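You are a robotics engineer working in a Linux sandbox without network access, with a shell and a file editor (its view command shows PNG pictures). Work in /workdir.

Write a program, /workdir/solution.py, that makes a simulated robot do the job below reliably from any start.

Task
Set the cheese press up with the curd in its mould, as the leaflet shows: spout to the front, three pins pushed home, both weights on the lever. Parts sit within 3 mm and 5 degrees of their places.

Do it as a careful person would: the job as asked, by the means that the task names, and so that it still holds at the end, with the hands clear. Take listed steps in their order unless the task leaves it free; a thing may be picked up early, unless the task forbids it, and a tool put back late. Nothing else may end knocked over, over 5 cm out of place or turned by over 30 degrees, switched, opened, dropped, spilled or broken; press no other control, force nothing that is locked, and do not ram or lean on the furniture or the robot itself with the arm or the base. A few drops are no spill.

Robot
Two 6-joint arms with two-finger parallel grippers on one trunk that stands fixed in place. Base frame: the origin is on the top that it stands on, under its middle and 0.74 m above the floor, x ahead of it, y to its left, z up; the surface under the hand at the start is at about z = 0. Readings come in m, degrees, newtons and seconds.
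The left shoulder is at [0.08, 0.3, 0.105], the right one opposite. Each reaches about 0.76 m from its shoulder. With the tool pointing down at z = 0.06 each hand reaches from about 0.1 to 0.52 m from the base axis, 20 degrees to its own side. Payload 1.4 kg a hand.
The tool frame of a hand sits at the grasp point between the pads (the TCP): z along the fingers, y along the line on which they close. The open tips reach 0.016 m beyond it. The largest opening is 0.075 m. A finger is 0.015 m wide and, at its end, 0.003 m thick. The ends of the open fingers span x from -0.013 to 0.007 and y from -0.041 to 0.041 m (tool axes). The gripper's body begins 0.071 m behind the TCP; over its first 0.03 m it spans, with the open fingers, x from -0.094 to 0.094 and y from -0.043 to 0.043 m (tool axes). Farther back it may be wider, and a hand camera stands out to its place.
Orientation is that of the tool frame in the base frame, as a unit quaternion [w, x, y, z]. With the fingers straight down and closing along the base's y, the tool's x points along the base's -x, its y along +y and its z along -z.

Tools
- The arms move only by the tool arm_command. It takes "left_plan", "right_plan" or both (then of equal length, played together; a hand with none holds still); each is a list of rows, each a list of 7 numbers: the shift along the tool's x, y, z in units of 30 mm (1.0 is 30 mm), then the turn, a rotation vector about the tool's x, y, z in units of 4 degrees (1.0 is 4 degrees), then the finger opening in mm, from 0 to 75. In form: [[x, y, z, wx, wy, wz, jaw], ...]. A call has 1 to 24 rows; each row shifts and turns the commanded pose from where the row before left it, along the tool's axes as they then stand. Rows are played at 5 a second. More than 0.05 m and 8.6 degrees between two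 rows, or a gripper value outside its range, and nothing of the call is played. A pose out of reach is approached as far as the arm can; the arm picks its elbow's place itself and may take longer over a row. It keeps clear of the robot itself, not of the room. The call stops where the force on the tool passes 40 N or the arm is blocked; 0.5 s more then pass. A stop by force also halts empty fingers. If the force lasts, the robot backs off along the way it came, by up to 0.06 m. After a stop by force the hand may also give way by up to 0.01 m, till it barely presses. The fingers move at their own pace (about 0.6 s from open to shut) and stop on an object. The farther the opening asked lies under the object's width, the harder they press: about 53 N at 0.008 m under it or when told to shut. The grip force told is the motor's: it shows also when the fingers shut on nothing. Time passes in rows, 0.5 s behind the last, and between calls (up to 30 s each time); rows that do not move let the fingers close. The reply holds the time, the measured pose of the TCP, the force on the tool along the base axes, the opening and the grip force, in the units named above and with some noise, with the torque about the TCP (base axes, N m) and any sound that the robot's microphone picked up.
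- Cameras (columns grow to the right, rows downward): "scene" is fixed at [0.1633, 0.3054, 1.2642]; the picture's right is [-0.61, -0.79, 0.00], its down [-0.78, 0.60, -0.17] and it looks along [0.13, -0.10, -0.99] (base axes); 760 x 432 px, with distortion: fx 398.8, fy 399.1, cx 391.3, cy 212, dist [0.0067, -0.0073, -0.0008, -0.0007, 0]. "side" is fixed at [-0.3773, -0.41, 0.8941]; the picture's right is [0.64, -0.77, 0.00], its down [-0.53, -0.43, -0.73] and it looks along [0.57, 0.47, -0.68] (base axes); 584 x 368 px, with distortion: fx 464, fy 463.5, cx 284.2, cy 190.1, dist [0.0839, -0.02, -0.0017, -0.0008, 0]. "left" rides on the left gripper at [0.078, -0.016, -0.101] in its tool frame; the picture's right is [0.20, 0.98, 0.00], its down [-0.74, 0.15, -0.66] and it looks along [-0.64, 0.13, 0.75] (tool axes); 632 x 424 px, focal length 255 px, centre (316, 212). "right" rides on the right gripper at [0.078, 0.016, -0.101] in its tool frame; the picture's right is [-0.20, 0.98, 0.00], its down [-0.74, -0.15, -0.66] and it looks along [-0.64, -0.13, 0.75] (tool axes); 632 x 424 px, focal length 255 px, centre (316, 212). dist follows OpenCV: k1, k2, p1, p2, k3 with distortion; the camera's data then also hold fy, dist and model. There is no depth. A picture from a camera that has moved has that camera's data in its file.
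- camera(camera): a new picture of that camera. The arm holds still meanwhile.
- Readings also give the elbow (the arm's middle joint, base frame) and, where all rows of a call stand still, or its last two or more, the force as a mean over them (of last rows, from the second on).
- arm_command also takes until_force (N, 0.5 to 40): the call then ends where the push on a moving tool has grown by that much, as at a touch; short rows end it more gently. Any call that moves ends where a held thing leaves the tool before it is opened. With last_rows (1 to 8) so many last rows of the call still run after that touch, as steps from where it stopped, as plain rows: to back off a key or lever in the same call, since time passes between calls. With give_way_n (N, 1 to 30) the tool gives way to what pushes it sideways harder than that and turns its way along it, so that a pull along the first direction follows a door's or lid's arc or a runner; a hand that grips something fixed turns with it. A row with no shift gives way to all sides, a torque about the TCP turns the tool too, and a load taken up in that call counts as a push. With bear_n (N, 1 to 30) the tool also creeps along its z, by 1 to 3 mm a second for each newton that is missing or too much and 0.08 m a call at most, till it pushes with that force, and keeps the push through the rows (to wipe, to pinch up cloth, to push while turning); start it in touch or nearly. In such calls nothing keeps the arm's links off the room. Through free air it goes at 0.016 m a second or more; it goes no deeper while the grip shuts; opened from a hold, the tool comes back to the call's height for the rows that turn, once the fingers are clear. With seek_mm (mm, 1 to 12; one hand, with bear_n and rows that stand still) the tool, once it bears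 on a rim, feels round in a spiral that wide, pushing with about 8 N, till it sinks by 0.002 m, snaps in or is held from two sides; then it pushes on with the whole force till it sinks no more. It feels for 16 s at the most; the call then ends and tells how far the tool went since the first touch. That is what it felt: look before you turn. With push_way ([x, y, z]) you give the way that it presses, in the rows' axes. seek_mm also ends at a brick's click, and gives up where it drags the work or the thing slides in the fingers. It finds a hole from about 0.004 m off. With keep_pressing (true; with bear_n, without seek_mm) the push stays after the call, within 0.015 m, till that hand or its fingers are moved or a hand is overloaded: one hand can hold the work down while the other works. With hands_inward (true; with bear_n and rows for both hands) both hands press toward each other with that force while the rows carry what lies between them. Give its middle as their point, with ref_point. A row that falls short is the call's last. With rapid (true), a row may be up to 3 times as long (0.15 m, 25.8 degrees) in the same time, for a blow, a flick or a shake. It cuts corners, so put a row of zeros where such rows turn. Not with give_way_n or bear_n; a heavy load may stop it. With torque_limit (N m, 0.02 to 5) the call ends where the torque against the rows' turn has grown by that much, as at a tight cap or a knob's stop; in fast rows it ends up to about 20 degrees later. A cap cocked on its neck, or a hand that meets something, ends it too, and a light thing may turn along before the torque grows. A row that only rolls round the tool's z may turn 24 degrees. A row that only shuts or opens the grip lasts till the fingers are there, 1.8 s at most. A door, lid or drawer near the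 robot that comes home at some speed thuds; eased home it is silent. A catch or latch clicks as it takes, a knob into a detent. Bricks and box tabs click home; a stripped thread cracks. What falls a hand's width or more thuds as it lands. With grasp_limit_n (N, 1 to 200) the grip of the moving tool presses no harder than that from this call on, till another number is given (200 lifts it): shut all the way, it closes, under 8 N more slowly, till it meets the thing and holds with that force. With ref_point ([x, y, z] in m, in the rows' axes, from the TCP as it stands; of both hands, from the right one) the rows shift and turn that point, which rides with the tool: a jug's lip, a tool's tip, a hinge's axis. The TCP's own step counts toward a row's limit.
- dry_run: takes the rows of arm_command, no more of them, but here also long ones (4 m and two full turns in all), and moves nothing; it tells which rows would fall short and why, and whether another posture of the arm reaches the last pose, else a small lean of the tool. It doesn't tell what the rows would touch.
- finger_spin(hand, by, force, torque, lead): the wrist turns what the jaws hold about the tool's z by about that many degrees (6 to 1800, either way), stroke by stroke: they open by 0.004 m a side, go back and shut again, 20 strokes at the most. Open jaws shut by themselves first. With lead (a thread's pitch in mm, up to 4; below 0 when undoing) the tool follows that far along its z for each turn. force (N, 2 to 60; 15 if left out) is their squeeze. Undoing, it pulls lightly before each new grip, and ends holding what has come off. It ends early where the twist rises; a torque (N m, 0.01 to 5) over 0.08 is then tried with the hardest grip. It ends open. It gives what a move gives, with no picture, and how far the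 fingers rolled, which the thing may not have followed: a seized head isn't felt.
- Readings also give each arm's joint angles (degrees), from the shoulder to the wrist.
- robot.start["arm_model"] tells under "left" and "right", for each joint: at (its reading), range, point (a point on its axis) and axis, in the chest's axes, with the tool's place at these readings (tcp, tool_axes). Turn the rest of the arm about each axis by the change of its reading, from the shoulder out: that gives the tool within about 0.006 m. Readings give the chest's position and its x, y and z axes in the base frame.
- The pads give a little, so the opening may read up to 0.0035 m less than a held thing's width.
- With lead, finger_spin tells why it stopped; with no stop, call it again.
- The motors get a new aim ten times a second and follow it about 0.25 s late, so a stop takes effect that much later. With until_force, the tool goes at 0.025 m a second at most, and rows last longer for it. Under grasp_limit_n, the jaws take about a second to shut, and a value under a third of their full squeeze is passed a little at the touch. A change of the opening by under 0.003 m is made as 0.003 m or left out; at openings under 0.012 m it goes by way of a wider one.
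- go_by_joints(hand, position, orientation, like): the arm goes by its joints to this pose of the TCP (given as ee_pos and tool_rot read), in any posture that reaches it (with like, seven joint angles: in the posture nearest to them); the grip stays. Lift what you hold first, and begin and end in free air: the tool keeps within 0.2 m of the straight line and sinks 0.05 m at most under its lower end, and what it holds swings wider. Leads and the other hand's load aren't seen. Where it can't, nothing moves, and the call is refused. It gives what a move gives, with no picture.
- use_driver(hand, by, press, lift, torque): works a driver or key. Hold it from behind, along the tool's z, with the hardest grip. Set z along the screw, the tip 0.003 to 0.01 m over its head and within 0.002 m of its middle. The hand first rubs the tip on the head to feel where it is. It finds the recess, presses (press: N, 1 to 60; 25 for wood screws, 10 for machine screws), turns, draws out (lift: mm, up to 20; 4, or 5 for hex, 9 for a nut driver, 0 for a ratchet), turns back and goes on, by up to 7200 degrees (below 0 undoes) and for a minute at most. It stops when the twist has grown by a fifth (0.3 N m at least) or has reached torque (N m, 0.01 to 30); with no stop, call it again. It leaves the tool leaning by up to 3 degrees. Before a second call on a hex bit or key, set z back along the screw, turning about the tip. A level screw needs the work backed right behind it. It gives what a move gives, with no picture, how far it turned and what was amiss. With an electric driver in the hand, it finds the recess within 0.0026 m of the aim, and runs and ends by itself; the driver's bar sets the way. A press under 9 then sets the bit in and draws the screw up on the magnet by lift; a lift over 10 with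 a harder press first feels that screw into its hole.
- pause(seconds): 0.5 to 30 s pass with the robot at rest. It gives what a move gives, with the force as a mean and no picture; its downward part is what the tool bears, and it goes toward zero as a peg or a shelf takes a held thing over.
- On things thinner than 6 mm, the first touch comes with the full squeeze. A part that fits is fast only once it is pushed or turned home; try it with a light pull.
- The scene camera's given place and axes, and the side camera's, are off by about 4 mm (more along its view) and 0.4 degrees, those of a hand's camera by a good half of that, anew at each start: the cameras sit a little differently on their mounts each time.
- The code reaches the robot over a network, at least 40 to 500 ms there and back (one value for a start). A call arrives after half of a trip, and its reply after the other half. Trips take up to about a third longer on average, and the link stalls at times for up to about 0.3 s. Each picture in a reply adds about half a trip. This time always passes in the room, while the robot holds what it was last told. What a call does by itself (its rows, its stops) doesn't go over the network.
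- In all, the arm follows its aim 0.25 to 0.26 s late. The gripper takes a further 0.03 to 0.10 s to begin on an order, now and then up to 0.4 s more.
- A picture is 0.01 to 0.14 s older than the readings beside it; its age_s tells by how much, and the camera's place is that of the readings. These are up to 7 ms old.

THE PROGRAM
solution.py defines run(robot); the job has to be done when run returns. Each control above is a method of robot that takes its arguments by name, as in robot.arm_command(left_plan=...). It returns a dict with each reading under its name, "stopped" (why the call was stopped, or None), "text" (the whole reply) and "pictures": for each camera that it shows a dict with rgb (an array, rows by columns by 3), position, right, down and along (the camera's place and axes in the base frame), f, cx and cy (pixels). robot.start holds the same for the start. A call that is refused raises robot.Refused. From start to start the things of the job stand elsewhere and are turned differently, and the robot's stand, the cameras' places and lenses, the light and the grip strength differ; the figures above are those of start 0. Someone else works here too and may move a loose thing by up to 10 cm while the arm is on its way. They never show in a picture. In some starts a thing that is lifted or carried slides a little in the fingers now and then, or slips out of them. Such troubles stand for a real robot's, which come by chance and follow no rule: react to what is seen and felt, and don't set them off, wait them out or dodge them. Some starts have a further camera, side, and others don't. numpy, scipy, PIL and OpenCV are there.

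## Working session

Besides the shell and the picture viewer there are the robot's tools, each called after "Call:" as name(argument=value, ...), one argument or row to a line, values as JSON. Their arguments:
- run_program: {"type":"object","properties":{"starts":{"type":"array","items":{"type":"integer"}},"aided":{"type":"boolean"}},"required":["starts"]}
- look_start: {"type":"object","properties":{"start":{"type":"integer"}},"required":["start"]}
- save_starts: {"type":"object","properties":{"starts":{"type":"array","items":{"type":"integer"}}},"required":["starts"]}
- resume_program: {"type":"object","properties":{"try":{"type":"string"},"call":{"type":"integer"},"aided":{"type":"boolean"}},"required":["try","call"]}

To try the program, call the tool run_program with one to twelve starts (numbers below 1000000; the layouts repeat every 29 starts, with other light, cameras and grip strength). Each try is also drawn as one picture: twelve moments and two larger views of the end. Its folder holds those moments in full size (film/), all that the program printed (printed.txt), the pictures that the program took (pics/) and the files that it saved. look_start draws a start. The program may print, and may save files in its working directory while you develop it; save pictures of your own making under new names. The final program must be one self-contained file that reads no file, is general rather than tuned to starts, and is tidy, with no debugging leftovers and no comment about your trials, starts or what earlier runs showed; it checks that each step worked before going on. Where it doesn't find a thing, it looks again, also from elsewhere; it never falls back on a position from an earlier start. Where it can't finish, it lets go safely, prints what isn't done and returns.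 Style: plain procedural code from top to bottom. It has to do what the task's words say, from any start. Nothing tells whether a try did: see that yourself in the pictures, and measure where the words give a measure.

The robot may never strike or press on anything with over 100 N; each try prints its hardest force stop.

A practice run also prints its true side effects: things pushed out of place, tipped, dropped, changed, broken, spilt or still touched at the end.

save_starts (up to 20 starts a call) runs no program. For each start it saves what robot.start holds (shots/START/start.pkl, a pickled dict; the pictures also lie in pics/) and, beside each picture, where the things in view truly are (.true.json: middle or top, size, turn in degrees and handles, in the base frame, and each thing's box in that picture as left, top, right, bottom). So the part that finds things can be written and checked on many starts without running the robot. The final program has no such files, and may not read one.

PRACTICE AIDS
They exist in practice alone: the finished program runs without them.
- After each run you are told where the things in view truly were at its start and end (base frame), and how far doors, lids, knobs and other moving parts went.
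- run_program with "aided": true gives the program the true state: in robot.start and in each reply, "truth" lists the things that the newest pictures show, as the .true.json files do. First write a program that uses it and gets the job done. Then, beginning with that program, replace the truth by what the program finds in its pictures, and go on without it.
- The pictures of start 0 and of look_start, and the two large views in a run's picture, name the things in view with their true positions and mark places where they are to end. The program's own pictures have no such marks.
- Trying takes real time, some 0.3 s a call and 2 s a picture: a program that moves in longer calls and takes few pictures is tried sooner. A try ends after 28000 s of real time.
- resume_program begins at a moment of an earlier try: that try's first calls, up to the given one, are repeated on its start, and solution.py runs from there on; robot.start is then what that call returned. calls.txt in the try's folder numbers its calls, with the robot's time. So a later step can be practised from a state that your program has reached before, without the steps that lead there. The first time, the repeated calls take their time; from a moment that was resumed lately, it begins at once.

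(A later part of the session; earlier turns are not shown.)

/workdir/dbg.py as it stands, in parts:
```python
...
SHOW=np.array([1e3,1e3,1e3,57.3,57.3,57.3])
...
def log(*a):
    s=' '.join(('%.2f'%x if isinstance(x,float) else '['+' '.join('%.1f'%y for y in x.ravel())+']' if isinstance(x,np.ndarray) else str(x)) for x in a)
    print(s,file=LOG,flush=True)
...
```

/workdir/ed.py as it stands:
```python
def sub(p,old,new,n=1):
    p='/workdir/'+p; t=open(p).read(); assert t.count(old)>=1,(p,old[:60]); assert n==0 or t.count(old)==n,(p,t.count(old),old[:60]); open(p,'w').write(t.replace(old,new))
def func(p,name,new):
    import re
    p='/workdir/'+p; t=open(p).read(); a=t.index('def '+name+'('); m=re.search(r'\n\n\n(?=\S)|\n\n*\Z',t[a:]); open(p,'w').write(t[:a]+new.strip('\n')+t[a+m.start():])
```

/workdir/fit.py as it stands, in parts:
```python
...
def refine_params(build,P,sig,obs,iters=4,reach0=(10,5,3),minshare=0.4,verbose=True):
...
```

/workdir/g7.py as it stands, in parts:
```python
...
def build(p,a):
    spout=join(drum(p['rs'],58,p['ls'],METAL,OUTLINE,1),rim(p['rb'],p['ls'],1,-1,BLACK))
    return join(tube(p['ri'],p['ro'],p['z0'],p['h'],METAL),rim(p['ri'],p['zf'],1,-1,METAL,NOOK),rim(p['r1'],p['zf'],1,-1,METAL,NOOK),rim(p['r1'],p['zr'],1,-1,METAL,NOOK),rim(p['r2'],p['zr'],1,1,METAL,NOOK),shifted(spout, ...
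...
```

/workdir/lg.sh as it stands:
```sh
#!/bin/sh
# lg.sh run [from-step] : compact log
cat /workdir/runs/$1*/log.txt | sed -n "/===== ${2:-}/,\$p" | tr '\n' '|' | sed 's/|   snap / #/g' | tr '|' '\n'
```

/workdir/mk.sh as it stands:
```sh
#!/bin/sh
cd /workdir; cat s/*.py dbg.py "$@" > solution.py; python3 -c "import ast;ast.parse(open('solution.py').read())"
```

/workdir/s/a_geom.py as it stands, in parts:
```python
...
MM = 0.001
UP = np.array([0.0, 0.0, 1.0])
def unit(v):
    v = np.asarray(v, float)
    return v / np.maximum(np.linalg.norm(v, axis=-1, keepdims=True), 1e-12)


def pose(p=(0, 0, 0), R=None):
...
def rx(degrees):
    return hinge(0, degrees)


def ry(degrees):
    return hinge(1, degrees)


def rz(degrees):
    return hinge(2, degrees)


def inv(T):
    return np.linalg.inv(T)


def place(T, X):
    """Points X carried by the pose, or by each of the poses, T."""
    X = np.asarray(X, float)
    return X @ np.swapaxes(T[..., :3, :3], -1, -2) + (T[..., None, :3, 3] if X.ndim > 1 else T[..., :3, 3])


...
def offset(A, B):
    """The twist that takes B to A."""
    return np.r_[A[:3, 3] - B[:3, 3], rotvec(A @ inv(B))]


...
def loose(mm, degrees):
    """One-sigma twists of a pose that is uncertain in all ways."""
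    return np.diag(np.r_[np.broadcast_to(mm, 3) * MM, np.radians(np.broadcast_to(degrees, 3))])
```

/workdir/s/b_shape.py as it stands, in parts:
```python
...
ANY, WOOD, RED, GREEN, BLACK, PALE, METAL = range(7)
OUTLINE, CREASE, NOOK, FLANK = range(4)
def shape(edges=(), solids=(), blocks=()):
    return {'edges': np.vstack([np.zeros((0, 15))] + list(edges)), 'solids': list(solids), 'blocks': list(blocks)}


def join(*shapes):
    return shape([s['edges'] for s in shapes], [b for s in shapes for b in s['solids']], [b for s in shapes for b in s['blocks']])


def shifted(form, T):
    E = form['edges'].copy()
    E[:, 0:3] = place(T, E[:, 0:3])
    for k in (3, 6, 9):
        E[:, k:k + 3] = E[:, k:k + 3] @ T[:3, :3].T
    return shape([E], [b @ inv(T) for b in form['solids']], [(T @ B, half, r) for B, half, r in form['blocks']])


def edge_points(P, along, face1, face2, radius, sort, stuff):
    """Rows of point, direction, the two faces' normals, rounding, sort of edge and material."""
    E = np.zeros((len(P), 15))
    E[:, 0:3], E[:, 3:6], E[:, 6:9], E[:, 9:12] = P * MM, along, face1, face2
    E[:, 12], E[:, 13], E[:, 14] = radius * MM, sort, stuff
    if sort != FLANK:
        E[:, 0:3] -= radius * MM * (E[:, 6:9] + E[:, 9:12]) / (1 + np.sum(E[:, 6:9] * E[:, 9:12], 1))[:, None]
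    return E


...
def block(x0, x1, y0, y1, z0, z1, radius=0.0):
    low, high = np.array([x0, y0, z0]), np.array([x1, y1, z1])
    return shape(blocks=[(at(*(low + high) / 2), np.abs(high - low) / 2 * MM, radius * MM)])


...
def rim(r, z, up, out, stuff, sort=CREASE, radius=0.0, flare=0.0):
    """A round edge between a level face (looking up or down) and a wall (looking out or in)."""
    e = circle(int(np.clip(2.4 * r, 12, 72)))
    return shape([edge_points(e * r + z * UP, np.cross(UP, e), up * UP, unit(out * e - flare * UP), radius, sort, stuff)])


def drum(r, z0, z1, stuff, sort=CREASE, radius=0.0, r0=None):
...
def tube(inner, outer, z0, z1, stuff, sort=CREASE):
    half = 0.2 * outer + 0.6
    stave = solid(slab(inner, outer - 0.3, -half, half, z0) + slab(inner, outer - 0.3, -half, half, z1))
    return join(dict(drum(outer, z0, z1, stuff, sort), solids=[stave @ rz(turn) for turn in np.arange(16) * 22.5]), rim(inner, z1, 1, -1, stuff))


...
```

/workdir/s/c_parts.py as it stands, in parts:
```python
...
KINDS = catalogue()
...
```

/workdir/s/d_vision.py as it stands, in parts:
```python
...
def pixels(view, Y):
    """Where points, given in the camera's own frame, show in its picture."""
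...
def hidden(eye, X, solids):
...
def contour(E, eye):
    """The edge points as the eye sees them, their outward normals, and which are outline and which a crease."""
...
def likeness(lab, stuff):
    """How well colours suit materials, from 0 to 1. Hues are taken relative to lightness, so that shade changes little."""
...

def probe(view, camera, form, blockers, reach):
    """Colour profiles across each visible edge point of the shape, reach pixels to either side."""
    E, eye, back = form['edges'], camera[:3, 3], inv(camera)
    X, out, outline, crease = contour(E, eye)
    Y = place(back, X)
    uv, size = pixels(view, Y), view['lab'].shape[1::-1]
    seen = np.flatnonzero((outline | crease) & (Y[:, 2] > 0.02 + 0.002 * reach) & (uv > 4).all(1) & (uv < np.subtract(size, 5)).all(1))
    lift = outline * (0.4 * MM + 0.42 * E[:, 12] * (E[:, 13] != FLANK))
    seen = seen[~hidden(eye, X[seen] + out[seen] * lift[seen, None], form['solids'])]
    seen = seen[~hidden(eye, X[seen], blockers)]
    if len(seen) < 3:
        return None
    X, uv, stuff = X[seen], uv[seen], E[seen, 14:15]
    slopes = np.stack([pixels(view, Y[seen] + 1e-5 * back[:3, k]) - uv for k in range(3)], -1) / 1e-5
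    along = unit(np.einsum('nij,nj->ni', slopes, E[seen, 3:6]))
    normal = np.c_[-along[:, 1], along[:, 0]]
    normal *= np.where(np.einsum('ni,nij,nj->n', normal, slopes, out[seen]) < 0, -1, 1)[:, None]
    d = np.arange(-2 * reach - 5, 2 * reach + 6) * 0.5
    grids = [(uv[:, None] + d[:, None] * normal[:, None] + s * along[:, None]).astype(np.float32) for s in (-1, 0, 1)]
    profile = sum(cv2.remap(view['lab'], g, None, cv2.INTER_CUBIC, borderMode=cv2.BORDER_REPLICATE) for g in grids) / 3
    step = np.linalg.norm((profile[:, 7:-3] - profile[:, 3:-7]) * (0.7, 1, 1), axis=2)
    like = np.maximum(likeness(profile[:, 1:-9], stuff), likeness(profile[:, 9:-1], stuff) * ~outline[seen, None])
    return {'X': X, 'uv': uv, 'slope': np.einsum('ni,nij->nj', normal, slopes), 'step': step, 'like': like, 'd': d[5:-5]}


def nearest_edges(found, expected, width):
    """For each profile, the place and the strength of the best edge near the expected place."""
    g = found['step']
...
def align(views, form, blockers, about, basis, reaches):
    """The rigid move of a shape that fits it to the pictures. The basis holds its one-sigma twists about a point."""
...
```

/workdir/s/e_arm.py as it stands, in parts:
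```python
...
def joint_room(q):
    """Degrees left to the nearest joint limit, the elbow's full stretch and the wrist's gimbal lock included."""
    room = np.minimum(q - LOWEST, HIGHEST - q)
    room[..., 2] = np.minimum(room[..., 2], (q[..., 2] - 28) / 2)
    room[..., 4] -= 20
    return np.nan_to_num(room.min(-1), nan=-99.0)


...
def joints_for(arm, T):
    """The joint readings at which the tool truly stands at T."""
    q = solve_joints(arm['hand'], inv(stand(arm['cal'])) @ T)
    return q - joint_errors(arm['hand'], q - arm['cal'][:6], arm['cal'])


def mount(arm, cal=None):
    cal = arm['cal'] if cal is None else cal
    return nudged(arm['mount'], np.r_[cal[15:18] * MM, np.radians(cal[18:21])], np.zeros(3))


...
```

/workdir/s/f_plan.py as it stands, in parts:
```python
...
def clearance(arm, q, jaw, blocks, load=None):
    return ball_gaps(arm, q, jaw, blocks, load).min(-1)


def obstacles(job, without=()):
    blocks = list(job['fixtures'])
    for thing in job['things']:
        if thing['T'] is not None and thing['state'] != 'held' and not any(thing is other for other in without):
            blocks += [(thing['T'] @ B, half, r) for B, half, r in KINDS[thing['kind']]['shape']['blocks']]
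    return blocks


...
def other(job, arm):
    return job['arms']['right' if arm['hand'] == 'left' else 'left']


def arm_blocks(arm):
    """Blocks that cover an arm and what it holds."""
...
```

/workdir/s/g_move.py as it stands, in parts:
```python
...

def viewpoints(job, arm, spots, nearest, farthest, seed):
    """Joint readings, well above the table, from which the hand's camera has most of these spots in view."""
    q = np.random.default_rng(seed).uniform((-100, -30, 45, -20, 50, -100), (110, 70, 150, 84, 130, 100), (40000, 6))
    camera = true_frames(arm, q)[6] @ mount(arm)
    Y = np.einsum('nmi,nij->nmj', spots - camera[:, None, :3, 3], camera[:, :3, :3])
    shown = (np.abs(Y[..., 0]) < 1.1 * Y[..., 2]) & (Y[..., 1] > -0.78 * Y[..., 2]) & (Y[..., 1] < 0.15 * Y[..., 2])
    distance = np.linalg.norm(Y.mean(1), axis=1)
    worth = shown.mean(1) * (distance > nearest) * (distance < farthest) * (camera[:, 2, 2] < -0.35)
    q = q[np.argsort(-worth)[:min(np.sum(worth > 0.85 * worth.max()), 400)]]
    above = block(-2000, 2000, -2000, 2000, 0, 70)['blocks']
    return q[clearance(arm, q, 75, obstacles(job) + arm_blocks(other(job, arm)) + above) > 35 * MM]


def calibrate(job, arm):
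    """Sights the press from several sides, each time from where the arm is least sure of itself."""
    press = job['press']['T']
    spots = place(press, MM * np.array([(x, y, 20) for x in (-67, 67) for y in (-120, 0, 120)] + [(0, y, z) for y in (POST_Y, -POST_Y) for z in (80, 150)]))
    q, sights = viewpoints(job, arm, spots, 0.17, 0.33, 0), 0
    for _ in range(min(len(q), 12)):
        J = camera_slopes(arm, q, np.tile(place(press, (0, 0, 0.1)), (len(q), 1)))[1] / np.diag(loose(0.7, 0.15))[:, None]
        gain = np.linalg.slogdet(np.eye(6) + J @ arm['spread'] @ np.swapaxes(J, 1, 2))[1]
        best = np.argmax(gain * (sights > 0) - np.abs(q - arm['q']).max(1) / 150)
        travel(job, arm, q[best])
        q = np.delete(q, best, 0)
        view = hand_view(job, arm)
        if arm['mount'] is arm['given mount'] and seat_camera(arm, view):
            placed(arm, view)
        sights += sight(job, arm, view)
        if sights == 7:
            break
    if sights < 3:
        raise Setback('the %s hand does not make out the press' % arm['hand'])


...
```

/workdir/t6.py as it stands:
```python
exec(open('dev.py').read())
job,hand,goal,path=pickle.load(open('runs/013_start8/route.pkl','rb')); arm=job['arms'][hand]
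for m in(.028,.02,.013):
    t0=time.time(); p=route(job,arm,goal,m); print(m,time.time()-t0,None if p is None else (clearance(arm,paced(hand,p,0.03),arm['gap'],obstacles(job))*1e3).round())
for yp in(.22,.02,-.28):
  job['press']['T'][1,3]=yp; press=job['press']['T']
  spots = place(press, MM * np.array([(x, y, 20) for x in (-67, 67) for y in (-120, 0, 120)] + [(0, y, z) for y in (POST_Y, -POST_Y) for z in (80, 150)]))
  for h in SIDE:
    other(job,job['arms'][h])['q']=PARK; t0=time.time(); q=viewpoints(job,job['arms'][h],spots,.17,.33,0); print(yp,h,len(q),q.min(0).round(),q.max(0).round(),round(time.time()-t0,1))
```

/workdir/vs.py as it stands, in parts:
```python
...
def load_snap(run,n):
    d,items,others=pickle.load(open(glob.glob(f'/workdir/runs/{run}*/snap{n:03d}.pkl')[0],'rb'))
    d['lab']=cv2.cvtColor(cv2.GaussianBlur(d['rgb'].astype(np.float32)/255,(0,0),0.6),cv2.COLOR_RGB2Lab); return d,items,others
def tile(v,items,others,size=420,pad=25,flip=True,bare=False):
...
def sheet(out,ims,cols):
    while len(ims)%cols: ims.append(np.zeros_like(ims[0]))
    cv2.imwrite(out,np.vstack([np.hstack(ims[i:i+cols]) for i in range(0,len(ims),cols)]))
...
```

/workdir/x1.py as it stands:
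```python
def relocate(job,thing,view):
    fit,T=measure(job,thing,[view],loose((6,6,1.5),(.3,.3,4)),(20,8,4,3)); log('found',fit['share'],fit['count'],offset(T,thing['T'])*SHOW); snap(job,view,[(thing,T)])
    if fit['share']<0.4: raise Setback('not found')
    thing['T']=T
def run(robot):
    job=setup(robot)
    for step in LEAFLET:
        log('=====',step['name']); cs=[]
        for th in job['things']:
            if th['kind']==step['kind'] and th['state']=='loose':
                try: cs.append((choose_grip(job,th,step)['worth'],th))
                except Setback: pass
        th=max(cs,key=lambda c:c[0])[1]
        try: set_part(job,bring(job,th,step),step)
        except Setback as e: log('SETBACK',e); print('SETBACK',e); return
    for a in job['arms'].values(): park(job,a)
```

```bash
cd /workdir; export OMP_NUM_THREADS=1; python3 - <<'EOF'
from ed import *
func('s/g_move.py','viewpoints','''
def viewpoints(job, arm, spots, nearest, farthest):
    """Joint readings, well above the table, from which the hand's camera has most of these spots in view."""
    bearing, slant, roll, pan, tilt, distance = np.random.default_rng(0).uniform((0, 95, -70, -18, -32, nearest), (360, 165, 70, 18, -8, farthest), (30000, 6)).T
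    camera = pose(spots.mean(0)) @ rz(bearing) @ rx(slant) @ pose(np.outer(distance, -UP)) @ rz(roll) @ ry(pan) @ rx(tilt)
    q = joints_for(arm, camera @ inv(mount(arm)))
    Y = np.einsum('nmi,nij->nmj', spots - camera[:, None, :3, 3], camera[:, :3, :3])
    shown = (np.abs(Y[..., 0]) < 1.15 * Y[..., 2]) & (Y[..., 1] > -0.8 * Y[..., 2]) & (Y[..., 1] < 0.2 * Y[..., 2])
    q = q[(joint_room(q) > 5) & (shown.mean(1) > 0.6)][:400]
    above = block(-2000, 2000, -2000, 2000, 0, 70)['blocks']
    return q[clearance(arm, q, 75, obstacles(job) + arm_blocks(other(job, arm)) + above) > 35 * MM]
''')
sub('s/g_move.py',"0.17, 0.33, 0), 0","0.17, 0.33), 0")
EOF
sed -i 's/,.33,0)/,.33)/' t6.py; python3 t6.py; ./mk.sh x0.py x1.py
```

```text
0.028 0.14620256423950195 [40. 40. 40. 39. 35. 37. 40. 40. 40. 40. 27. 26. 21. 19.]
0.02 0.14224863052368164 [40. 40. 40. 40. 32. 38. 40. 40. 40. 40. 31. 23. 21. 19.]
0.013 0.09012889862060547 [40. 40. 40. 35. 16. 14. 18. 19. 17. 18. 19.]
0.22 left 105 [ -31.  -63.   76.   33.   44. -109.] [ 81.  15. 142.  83. 153. 113.] 0.2
0.22 right 74 [  34.  -12.   40.  -38.   30. -108.] [ 82.  40. 136.  74. 129. 112.] 0.2
0.02 left 80 [   1.  -54.   56.   16.   43. -111.] [ 84.  26. 149.  82. 151. 110.] 0.2
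0.02 right 125 [   7.  -52.   49.  -17.   37. -112.] [ 84.  36. 152.  83. 149. 111.] 0.2
-0.28 left 35 [  39.    2.   40.  -24.   30. -111.] [ 81.  42. 123.  65. 128.  73.] 0.2
-0.28 right 91 [ -70.  -62.   72.   45.   35. -111.] [ 60.   8. 144.  83. 145. 110.] 0.2
```

Call:
run_program(
  starts=[8],
  aided=true,
)

```text
start 8: the program ran to its end; ended at 354 s after 180 calls; force stops 0; side effects: press beam is still touched; picture: runs/014_start8/film.png
truly, at the start (base frame, m): steel whey tray middle [0.252, 0.386, 0.009], turned -68.0 degrees; white cheese mould middle [0.167, 0.142, 0.039], turned -60.0 degrees; fresh curd middle [0.353, 0.233, 0.035], turned -77.0 degrees; green follower middle [0.532, 0.005, 0.017], turned 110.0 degrees; oak cross beam middle [0.245, -0.167, 0.012], turned -88.0 degrees; red press pin middle [0.329, -0.159, 0.008], turned -111.0 degrees; red press pin middle [0.355, -0.231, 0.008], turned -70.0 degrees; red press pin middle [0.337, -0.293, 0.008], turned -98.0 degrees; beech plunger middle [0.165, -0.104, 0.037], turned -118.0 degrees; ash lever middle [0.448, -0.316, 0.028], turned -87.0 degrees; iron press weight middle [0.204, -0.368, 0.009], turned -102.0 degrees; iron press weight middle [0.294, -0.43, 0.009], turned -133.0 degrees; curd stand middle [0.353, 0.233, 0.003], turned -77.0 degrees; cheese press leaflet middle [0.658, 0.382, 0.133], turned -89.0 degrees; plunger stand middle [0.233, 0.035, 0.013], turned -90.0 degrees
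truly, at the end (base frame, m): steel whey tray middle [0.345, 0.02, 0.031], turned -91.0 degrees; white cheese mould middle [0.358, 0.019, 0.065], turned -76.0 degrees; fresh curd middle [0.359, 0.017, 0.055], turned -99.0 degrees; green follower middle [0.357, 0.019, 0.101], turned 104.0 degrees; oak cross beam middle [0.244, -0.169, 0.055], turned -88.0 degrees; red press pin middle [0.329, -0.159, 0.008], turned -111.0 degrees; red press pin middle [0.355, -0.231, 0.008], turned -70.0 degrees; red press pin middle [0.337, -0.293, 0.008], turned -98.0 degrees; beech plunger middle [0.165, -0.104, 0.037], turned -118.0 degrees; ash lever middle [0.448, -0.316, 0.028], turned -87.0 degrees; iron press weight middle [0.204, -0.368, 0.009], turned -102.0 degrees; iron press weight middle [0.294, -0.43, 0.009], turned -133.0 degrees; plunger stand middle [0.233, 0.035, 0.013], turned -90.0 degrees; curd stand middle [0.353, 0.233, 0.003], turned -77.0 degrees
SETBACK the beam is not in the fingers as it was taken
```

```bash
cd /workdir; grep -v travel runs/014*/log.txt | sed '/=====/,$d'; ./lg.sh 014 | grep -v '^travel'
```

```text
sight left 0.69 47 55.83 [8.0 -15.3 -16.1 -0.5 -3.2 0.1]
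sight right 0.96 51 55.68 [0.5 -1.1 0.0 0.9 -3.7 -1.6]
sight left 0.53 178 15.72 [-7.3 -0.3 7.3 -0.1 -2.2 0.8]
sight left 0.65 212 15.93 [-7.7 0.9 9.5 1.4 -0.9 1.5]
sight left 0.88 307 12.61 [-1.7 8.6 2.4 -0.8 -0.4 0.3]
sight left 0.92 330 6.57 [-0.5 3.8 1.9 0.8 -1.2 1.4]
sight left 0.96 399 5.27 [-1.7 4.9 -1.4 -0.3 -0.2 0.1]
sight left 0.92 312 4.84 [-0.3 1.6 1.5 0.1 -0.8 0.1]
sight left 0.88 358 4.29 [-0.0 0.2 0.7 0.3 -0.1 0.2]
sight left 0.96 404 4.06 [0.1 0.2 0.3 0.2 0.0 0.2]
[0.3 0.4 -0.2 3.7 -0.9 -0.9 17.1 3.9 -4.2 0.1 -0.6 0.0 0.1 0.2 0.3 0.7 0.3 0.3 0.1 0.0 -0.0]
sight right 0.72 293 17.20 [-7.3 -0.3 -1.2 1.1 -1.0 0.0]
sight right 0.43 156 13.28 [-4.8 4.3 4.2 1.5 0.2 0.0]
sight right 0.85 315 14.08 [-4.2 8.2 4.9 1.4 -0.1 -0.2]
sight right 0.88 372 6.29 [1.6 -0.6 4.3 -0.1 -0.2 -0.5]
sight right 0.91 343 5.34 [1.4 1.0 2.0 0.2 -0.1 -0.3]
sight right 0.86 297 4.48 [-0.8 0.3 -0.5 -0.2 0.3 0.2]
sight right 0.89 283 4.43 [0.6 -0.6 0.3 -0.1 -0.1 0.0]
sight right 0.75 305 4.07 [-1.2 0.1 2.2 0.1 -0.1 0.2]
[-0.0 0.1 -0.3 5.1 0.6 -2.0 23.4 2.7 -8.7 -0.5 -1.1 0.0 0.1 0.2 0.3 -0.2 0.0 0.0 0.2 -0.0 -0.0]
===== tray
grip tray left 0.89 False 20.00 [53.5 -10.4 23.9]
found 0.88 283 [-0.8 0.2 0.2 -0.2 0.2 -1.1] #1
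near 0.79 513 [-0.0 -0.1 -0.3 -0.1 -0.1 -0.1]
shut 2.50 [0.2 -1.3 -0.6 0.1 -0.3 0.1]
in hand 0.89 287 2.50 [0.9 0.7 -1.0 0.2 0.1 -1.5] #2
sight left 0.69 75 4.09 [0.9 0.0 1.7 -0.2 -0.4 -0.1]
in hand 0.87 284 2.50 [-0.1 -0.1 0.5 0.3 0.1 -0.2] #3
sight left 0.69 78 3.66 [-0.9 1.1 0.9 -0.1 -0.1 -0.1]
in hand 0.87 284 2.50 [0.1 0.3 -0.2 0.0 0.0 -0.0] #4
entry [-0.4 0.2 0.0 0.1 0.0 0.1]
feed 5.00 5.42 [-0.0 -0.2 0.2 -0.2 -0.2 0.1] [3.1 -4.0 1.1] None
feed -1.00 -0.43 [-0.1 -0.9 0.2 -0.3 -0.1 0.0] [0.8 -1.7 -0.1] None
sight left 0.73 123 3.63 [-0.4 0.0 0.2 -0.0 -0.1 0.1]
seated tray 0.84 281 [-0.8 -0.9 -1.1 -0.1 0.5 0.1] #5
===== mould
grip mould right 1.00 False 25.00 [-3.3 -3.3 62.0]
found 0.98 189 [0.9 0.1 0.1 0.3 0.1 0.0] #6
near 0.71 275 [-0.1 0.1 0.1 0.1 0.0 0.0]
shut 65.40 [-0.5 0.4 -0.3 0.1 0.0 -0.1]
in hand 0.89 172 65.40 [-1.3 -0.3 0.0 0.0 0.0 0.0] #7
sight right 0.85 132 3.77 [0.8 -0.9 -0.8 -0.0 0.1 -0.1]
in hand 0.76 147 65.40 [-0.6 0.1 0.4 -0.1 -0.1 0.0] #8
onto 0.65 140 [-0.1 -0.0 0.1 0.0 -0.0 -0.1] #9
sight right 0.87 140 3.47 [-1.2 0.9 0.3 -0.1 0.1 0.1]
in hand 0.82 156 65.40 [0.3 -0.5 -0.3 -0.0 0.1 0.1] #10
onto 0.69 151 [-0.1 0.1 0.1 -0.0 -0.0 0.1] #11
entry [0.0 -0.0 -0.5 -0.1 0.1 0.1]
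feed 0.50 3.83 [0.6 1.5 -0.1 0.4 -0.3 0.1] [0.5 1.0 2.9] None
seek 1.03 [2.3 0.5 -0.6 3.7 -1.8 0.2] None .3599]
right joints allow a turn about the tool's z of: [130.0, -110.0]
the right tool went since the first touch: [0.0012, -0.0005, -0.0017]
chest position: [0.0001, 0.0, 0.1049]
chest axes: [[1.0, 0.0, 0.0001], [0.0, 1.0, 0.0], [-0.0001, 0.0, 1.0]] #12
feed -1.00 0.93 [2.1 0.5 -0.6 3.7 -1.8 0.3] [0.4 -0.1 10.1] None
sight right 0.82 157 3.45 [0.4 -0.6 -0.1 0.0 0.1 -0.1]
seated mould 0.83 160 [-1.2 -3.4 3.1 -3.4 1.8 -0.0] #13
===== curd
grip curd left 1.00 False 20.00 [-3.3 1.9 53.3]
found 0.98 99 [1.4 0.1 -1.8 0.1 -0.0 -0.0] #14
near 0.77 156 [-0.6 0.6 1.0 0.2 -0.2 -0.0]
shut 51.20 [0.3 0.3 -0.7 -0.2 -0.1 -0.2]
in hand 0.54 48 51.20 [-0.8 -1.4 0.9 0.3 0.4 0.1] #15
sight left 0.92 238 3.56 [-0.9 -1.4 -0.8 0.0 -0.0 -0.1]
in hand 0.52 47 51.20 [-0.1 -0.2 -0.4 -0.6 -0.5 0.3] #16
onto 0.59 76 [1.7 3.0 0.0 -0.0 0.0 -0.0] #17
sight left 0.92 232 3.41 [0.9 1.2 0.0 0.0 -0.1 0.2]
in hand 0.56 49 51.20 [-0.4 0.2 3.6 -2.2 -4.9 0.5] #18
onto 0.57 76 [0.2 0.2 0.0 -0.0 0.0 -0.0] #19
entry [-0.3 0.9 1.2 0.1 -0.1 0.2]
feed 74.00 74.58 [-0.2 0.5 0.0 0.3 0.2 0.2] [1.7 -2.0 -0.2] None
feed 64.33 64.63 [0.4 -0.7 -0.0 0.0 -0.2 0.1] [1.9 -1.8 0.3] None
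feed 54.67 57.23 [3.0 -6.1 -0.2 -1.3 -0.8 0.0] [-1.5 0.5 -0.5] None
seek 38.23 [6.3 -7.2 0.0 1.3 -1.6 -0.4] stopped in row 3 (left hand): it sank and bears again, or is held from two sides; the commanded pose is now the measured one .0012, 0.0001, -0.0164]
chest position: [0.0001, 0.0, 0.1049]
chest axes: [[1.0, 0.0, 0.0], [0.0, 1.0, 0.0], [0.0, 0.0, 1.0]]
stopped in row 3 (left hand): it sank and bears again, or is held from two sides; the commanded pose is now the measured one #20
feed 45.00 42.65 [5.1 -6.3 0.1 1.8 -1.3 -0.4] [-1.1 1.1 -2.5] None
sight left 0.88 224 3.43 [-0.8 -0.7 -0.5 0.1 0.0 0.0]
seated curd 0.08 3 [0.4 0.3 0.3 -0.3 0.3 0.0] #21
===== follower
grip follower left 1.00 False 30.00 [2.7 -4.8 33.5]
found 0.76 104 [1.5 1.9 -0.5 -0.1 -0.1 -0.0] #22
near 0.51 142 [0.7 -1.0 -1.1 0.0 -0.1 0.0]
shut 26.70 [0.4 -0.4 0.2 -0.2 -0.2 0.0]
in hand 0.71 92 26.70 [-0.7 1.0 0.3 0.0 2.0 -0.7] #23
sight left 0.82 201 3.46 [0.8 0.3 -0.2 -0.1 0.0 -0.0]
in hand 0.70 93 26.70 [0.2 -0.2 -0.4 0.2 0.4 0.0] #24
onto 0.58 67 [-2.6 -2.8 -0.0 -0.0 -0.0 0.0] #25
sight left 0.82 193 3.39 [-1.1 -0.8 -0.1 0.0 0.0 -0.2]
in hand 0.72 93 26.70 [1.5 0.1 -0.5 -0.3 -2.3 0.1] #26
onto 0.77 89 [0.8 -1.5 0.1 0.0 -0.0 -0.0] #27
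entry [0.3 -0.9 1.1 0.0 -0.2 -0.2]
feed 16.00 17.09 [0.3 -0.3 -0.0 0.1 -0.1 -0.2] [0.0 1.0 0.2] None
feed 8.50 9.92 [0.5 0.5 0.0 0.2 -0.0 -0.2] [0.8 -1.0 -0.1] None
feed 1.00 2.68 [0.5 0.1 -0.0 0.1 -0.1 -0.2] [-0.8 0.7 -0.8] None
sight left 0.83 211 3.40 [0.1 0.1 0.0 -0.0 0.0 -0.0]
seated follower 0.88 63 [0.1 -0.5 -0.7 -1.4 -1.6 0.0] #28
===== beam
grip beam right 0.75 False 40.00 [-0.0 -7.1 20.8]
found 0.95 114 [-0.8 1.1 1.4 0.3 0.0 0.1] #29
near 0.68 177 [0.1 -0.5 0.2 -0.0 -0.1 0.1]
shut 45.90 [-0.2 0.2 -0.1 -0.0 0.2 0.1]
in hand 0.40 57 45.90 [-0.4 -0.4 -0.5 0.5 0.2 0.2] #30
SETBACK the beam is not in the fingers as it was taken
```

```bash
cd /workdir; export OMP_NUM_THREADS=1; python3 vs.py v/a.png 014 350 4 11 15 19 20 22 27 29 30
```

```text
(no output)
```

View /workdir/v/a.png

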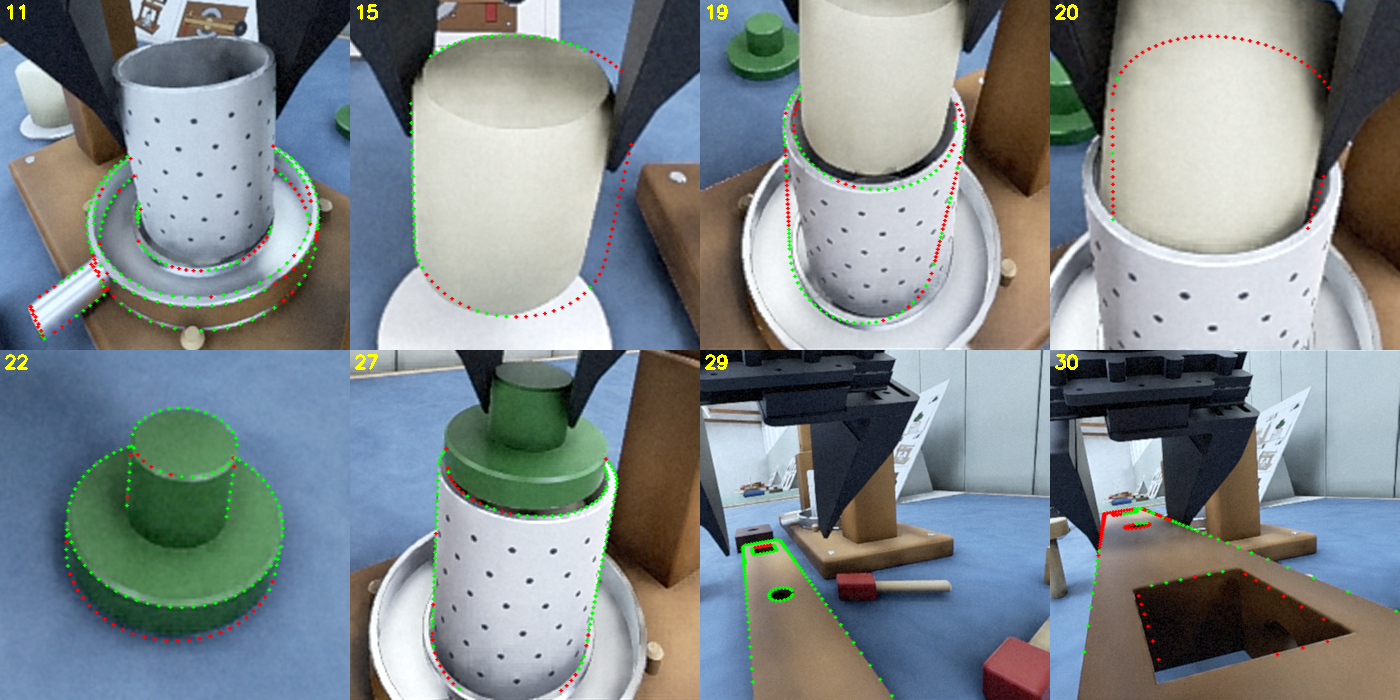

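```bash
cd /workdir; export OMP_NUM_THREADS=1
python3 - <<'EOF'
from ed import *
func('s/d_vision.py','probe','''
def probe(view, camera, form, blockers, reach):
    """Colour profiles across each visible edge point of the shape, reach steps to either side.
    A step is a pixel, or more where the edge is very near the camera."""
    E, eye, back = form['edges'], camera[:3, 3], inv(camera)
    X, out, outline, crease = contour(E, eye)
    Y = place(back, X)
    uv, size = pixels(view, Y), view['lab'].shape[1::-1]
    seen = np.flatnonzero((outline | crease) & (Y[:, 2] > 0.015 + 0.001 * reach) & (uv > 4).all(1) & (uv < np.subtract(size, 5)).all(1))
    lift = outline * (0.4 * MM + 0.42 * E[:, 12] * (E[:, 13] != FLANK))
    seen = seen[~hidden(eye, X[seen] + out[seen] * lift[seen, None], form['solids'])]
    seen = seen[np.unique(uv[seen] // 2 @ (1, 1000), return_index=True)[1]]
    seen = seen[~hidden(eye, X[seen], blockers)]
    if len(seen) < 3:
        return None
    X, uv, stuff, stride = X[seen], uv[seen], E[seen, 14:15], np.maximum(0.1 / Y[seen, 2:], 1)
    slopes = np.stack([pixels(view, Y[seen] + 1e-5 * back[:3, k]) - uv for k in range(3)], -1) / 1e-5
    along = unit(np.einsum('nij,nj->ni', slopes, E[seen, 3:6]))
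    normal = np.c_[-along[:, 1], along[:, 0]]
    normal *= np.where(np.einsum('ni,nij,nj->n', normal, slopes, out[seen]) < 0, -1, 1)[:, None]
    d = np.arange(-2 * reach - 5, 2 * reach + 6) * 0.5
    grids = [(uv[:, None] + stride[:, None] * (d[:, None] * normal[:, None] + s * along[:, None])).astype(np.float32) for s in (-1, 0, 1)]
    profile = sum(cv2.remap(view['lab'], g, None, cv2.INTER_CUBIC, borderMode=cv2.BORDER_REPLICATE) for g in grids) / 3
    step = np.linalg.norm((profile[:, 7:-3] - profile[:, 3:-7]) * (0.7, 1, 1), axis=2)
    like = np.maximum(likeness(profile[:, 1:-9], stuff), likeness(profile[:, 9:-1], stuff) * ~outline[seen, None])
    return {'X': X, 'uv': uv, 'slope': np.einsum('ni,nij->nj', normal / stride, slopes), 'step': step, 'like': like, 'd': d[5:-5]}
''')
sub('s/b_shape.py','def edge_points(','''def squashed(form, axis, ratio):
    E = form['edges'].copy()
    E[:, 0:3] += (ratio - 1) * np.outer(E[:, 0:3] @ axis, axis)
    E[:, 12] *= np.where(E[:, 13] == FLANK, ratio, 1)
    return shape([E], [b @ pose(R=np.eye(3) + (1 / ratio - 1) * np.outer(axis, axis)) for b in form['solids']], form['blocks'])


def edge_points(''')
EOF
cat > g8.py <<'EOF'
exec(open('vs.py').read().split("if __name__")[0]); exec(open('fit.py').read())
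def O(run,n,basis,**k):
    v,it,ot=load_snap(run,n); return dict(views=[v],T=it[0][1],basis=basis,blockers=[p for kk,T in ot for p in shifted(KINDS[kk]['shape'],T)['solids']],ot=ot,**k)
def show(kind,build,P,obs,size=350):
    out=[]
    for o in obs:
        KINDS[kind]['shape']=build(P,o.get('args',[0])[0]); out.append(tile(o['views'][0],[(kind,o['fit'])],o['ot'],size,10))
    print([round(float(o['share']),2) for o in obs]); return out
FLAT=loose((2,2,1.5),(.3,.3,1)); FREE=loose(2,2)
if __name__=='__main__':
    ims=[]
    b=lambda p,a: join(drum(p['r'],0,p['h'],GREEN,CREASE,p['c']),drum(p['rk'],9,p['hk'],GREEN,CREASE,p['ck']))
    obs=[O('014',22,FLAT),O('014',23,FREE),O('014',24,FREE),O('014',26,FREE),O('014',28,FLAT)]
    P=dict(r=29,h=10.7,c=1,rk=13.6,hk=34,ck=1); P=refine_params(b,P,dict(r=.1,h=1,c=1,rk=1,hk=.1,ck=1),obs,4,verbose=False); ims+=show('follower',b,P,obs)[:2]
    def b(p,a):
        return join(dict(drum(p['ro'],0,p['h'],PALE,OUTLINE,p['c']),solids=tube(29.7,33,0,78,PALE)['solids']),rim(p['ri'],p['h'],1,-1,PALE,CREASE,p['ci']))
    obs=[O(r,n,FLAT) for r,n in(('014',6),('012',6),('011',6),('012',13))]+[O('014',n,FREE) for n in(7,8,10)]
    P=dict(ro=33,h=78,c=1,ri=29.7,ci=0.5); P=refine_params(b,P,dict(ro=.05,h=.3,c=1,ri=1,ci=1),obs,4,verbose=False); ims+=show('mould',b,P,obs)[3:5]
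    def b(p,a):
        f=drum(p['r'],0,p['h'],PALE,CREASE,p['c'])
        if a: f=squashed(squashed(f,np.array(a),p['ky']/58),np.cross(UP,a),p['kx']/58); f['edges'][:,12]/=np.where(f['edges'][:,13]==FLANK,p['kx']/58,1)
        return f
    obs=[O('014',14,FLAT),O('012',14,FLAT)]
    for n in(15,16,18):
        o=O('014',n,loose(3,3)); a=o['T'][:3,:3].T@o['views'][0]['T'][:3,:3]@[0.98,0.15,0.13]; a[2]=0; o['args']=[tuple(unit(a))]; obs.append(o)
    P=dict(r=29,h=58,c=3,ky=52,kx=58); P=refine_params(b,P,dict(r=1,h=.5,c=2,ky=3,kx=3),obs,5,verbose=False); ims+=show('curd',b,P,obs)[:3:2]
    for n in(29,30):
        o=O('014',n,0); f=align(o['views'],shifted(KINDS['beam']['shape'],o['T']),o['blockers'],o['T'][:3,3],loose(3,2),(30,12,5,3)); print(f['share'],f['count'],offset(f['move']@o['T'],o['T'])*SHOW); ims.append(tile(o['views'][0],[('beam',f['move']@o['T'])],o['ot'],350))
    sheet('v/a.png',ims,4)
EOF
python3 g8.py
```

```text
{'r': '29.19+-0.08', 'h': '9.72+-0.20', 'c': '0.55+-0.33', 'rk': '14.01+-0.14', 'hk': '33.86+-0.09', 'ck': '3.21+-0.36'}
[0.92, 0.88, 0.9, 0.83, 0.81]
{'ro': '33.02+-0.05', 'h': '78.07+-0.22', 'c': '1.17+-0.21', 'ri': '29.25+-0.11', 'ci': '1.87+-0.35'}
[0.97, 0.98, 0.99, 0.87, 0.9, 0.77, 0.78]
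{'r': '28.77+-0.18', 'h': '57.90+-0.42', 'c': '3.79+-0.44', 'ky': '53.51+-0.56', 'kx': '61.15+-1.30'}
[0.86, 0.86, 0.79, 0.75, 0.79]
0.9469026548672567 107 [-0.05 -0.12  0.06  0.02  0.16  0.01]
0.4375 56 [ 0.04  0.02  0.03 -0.05  0.2  -0.04]
```

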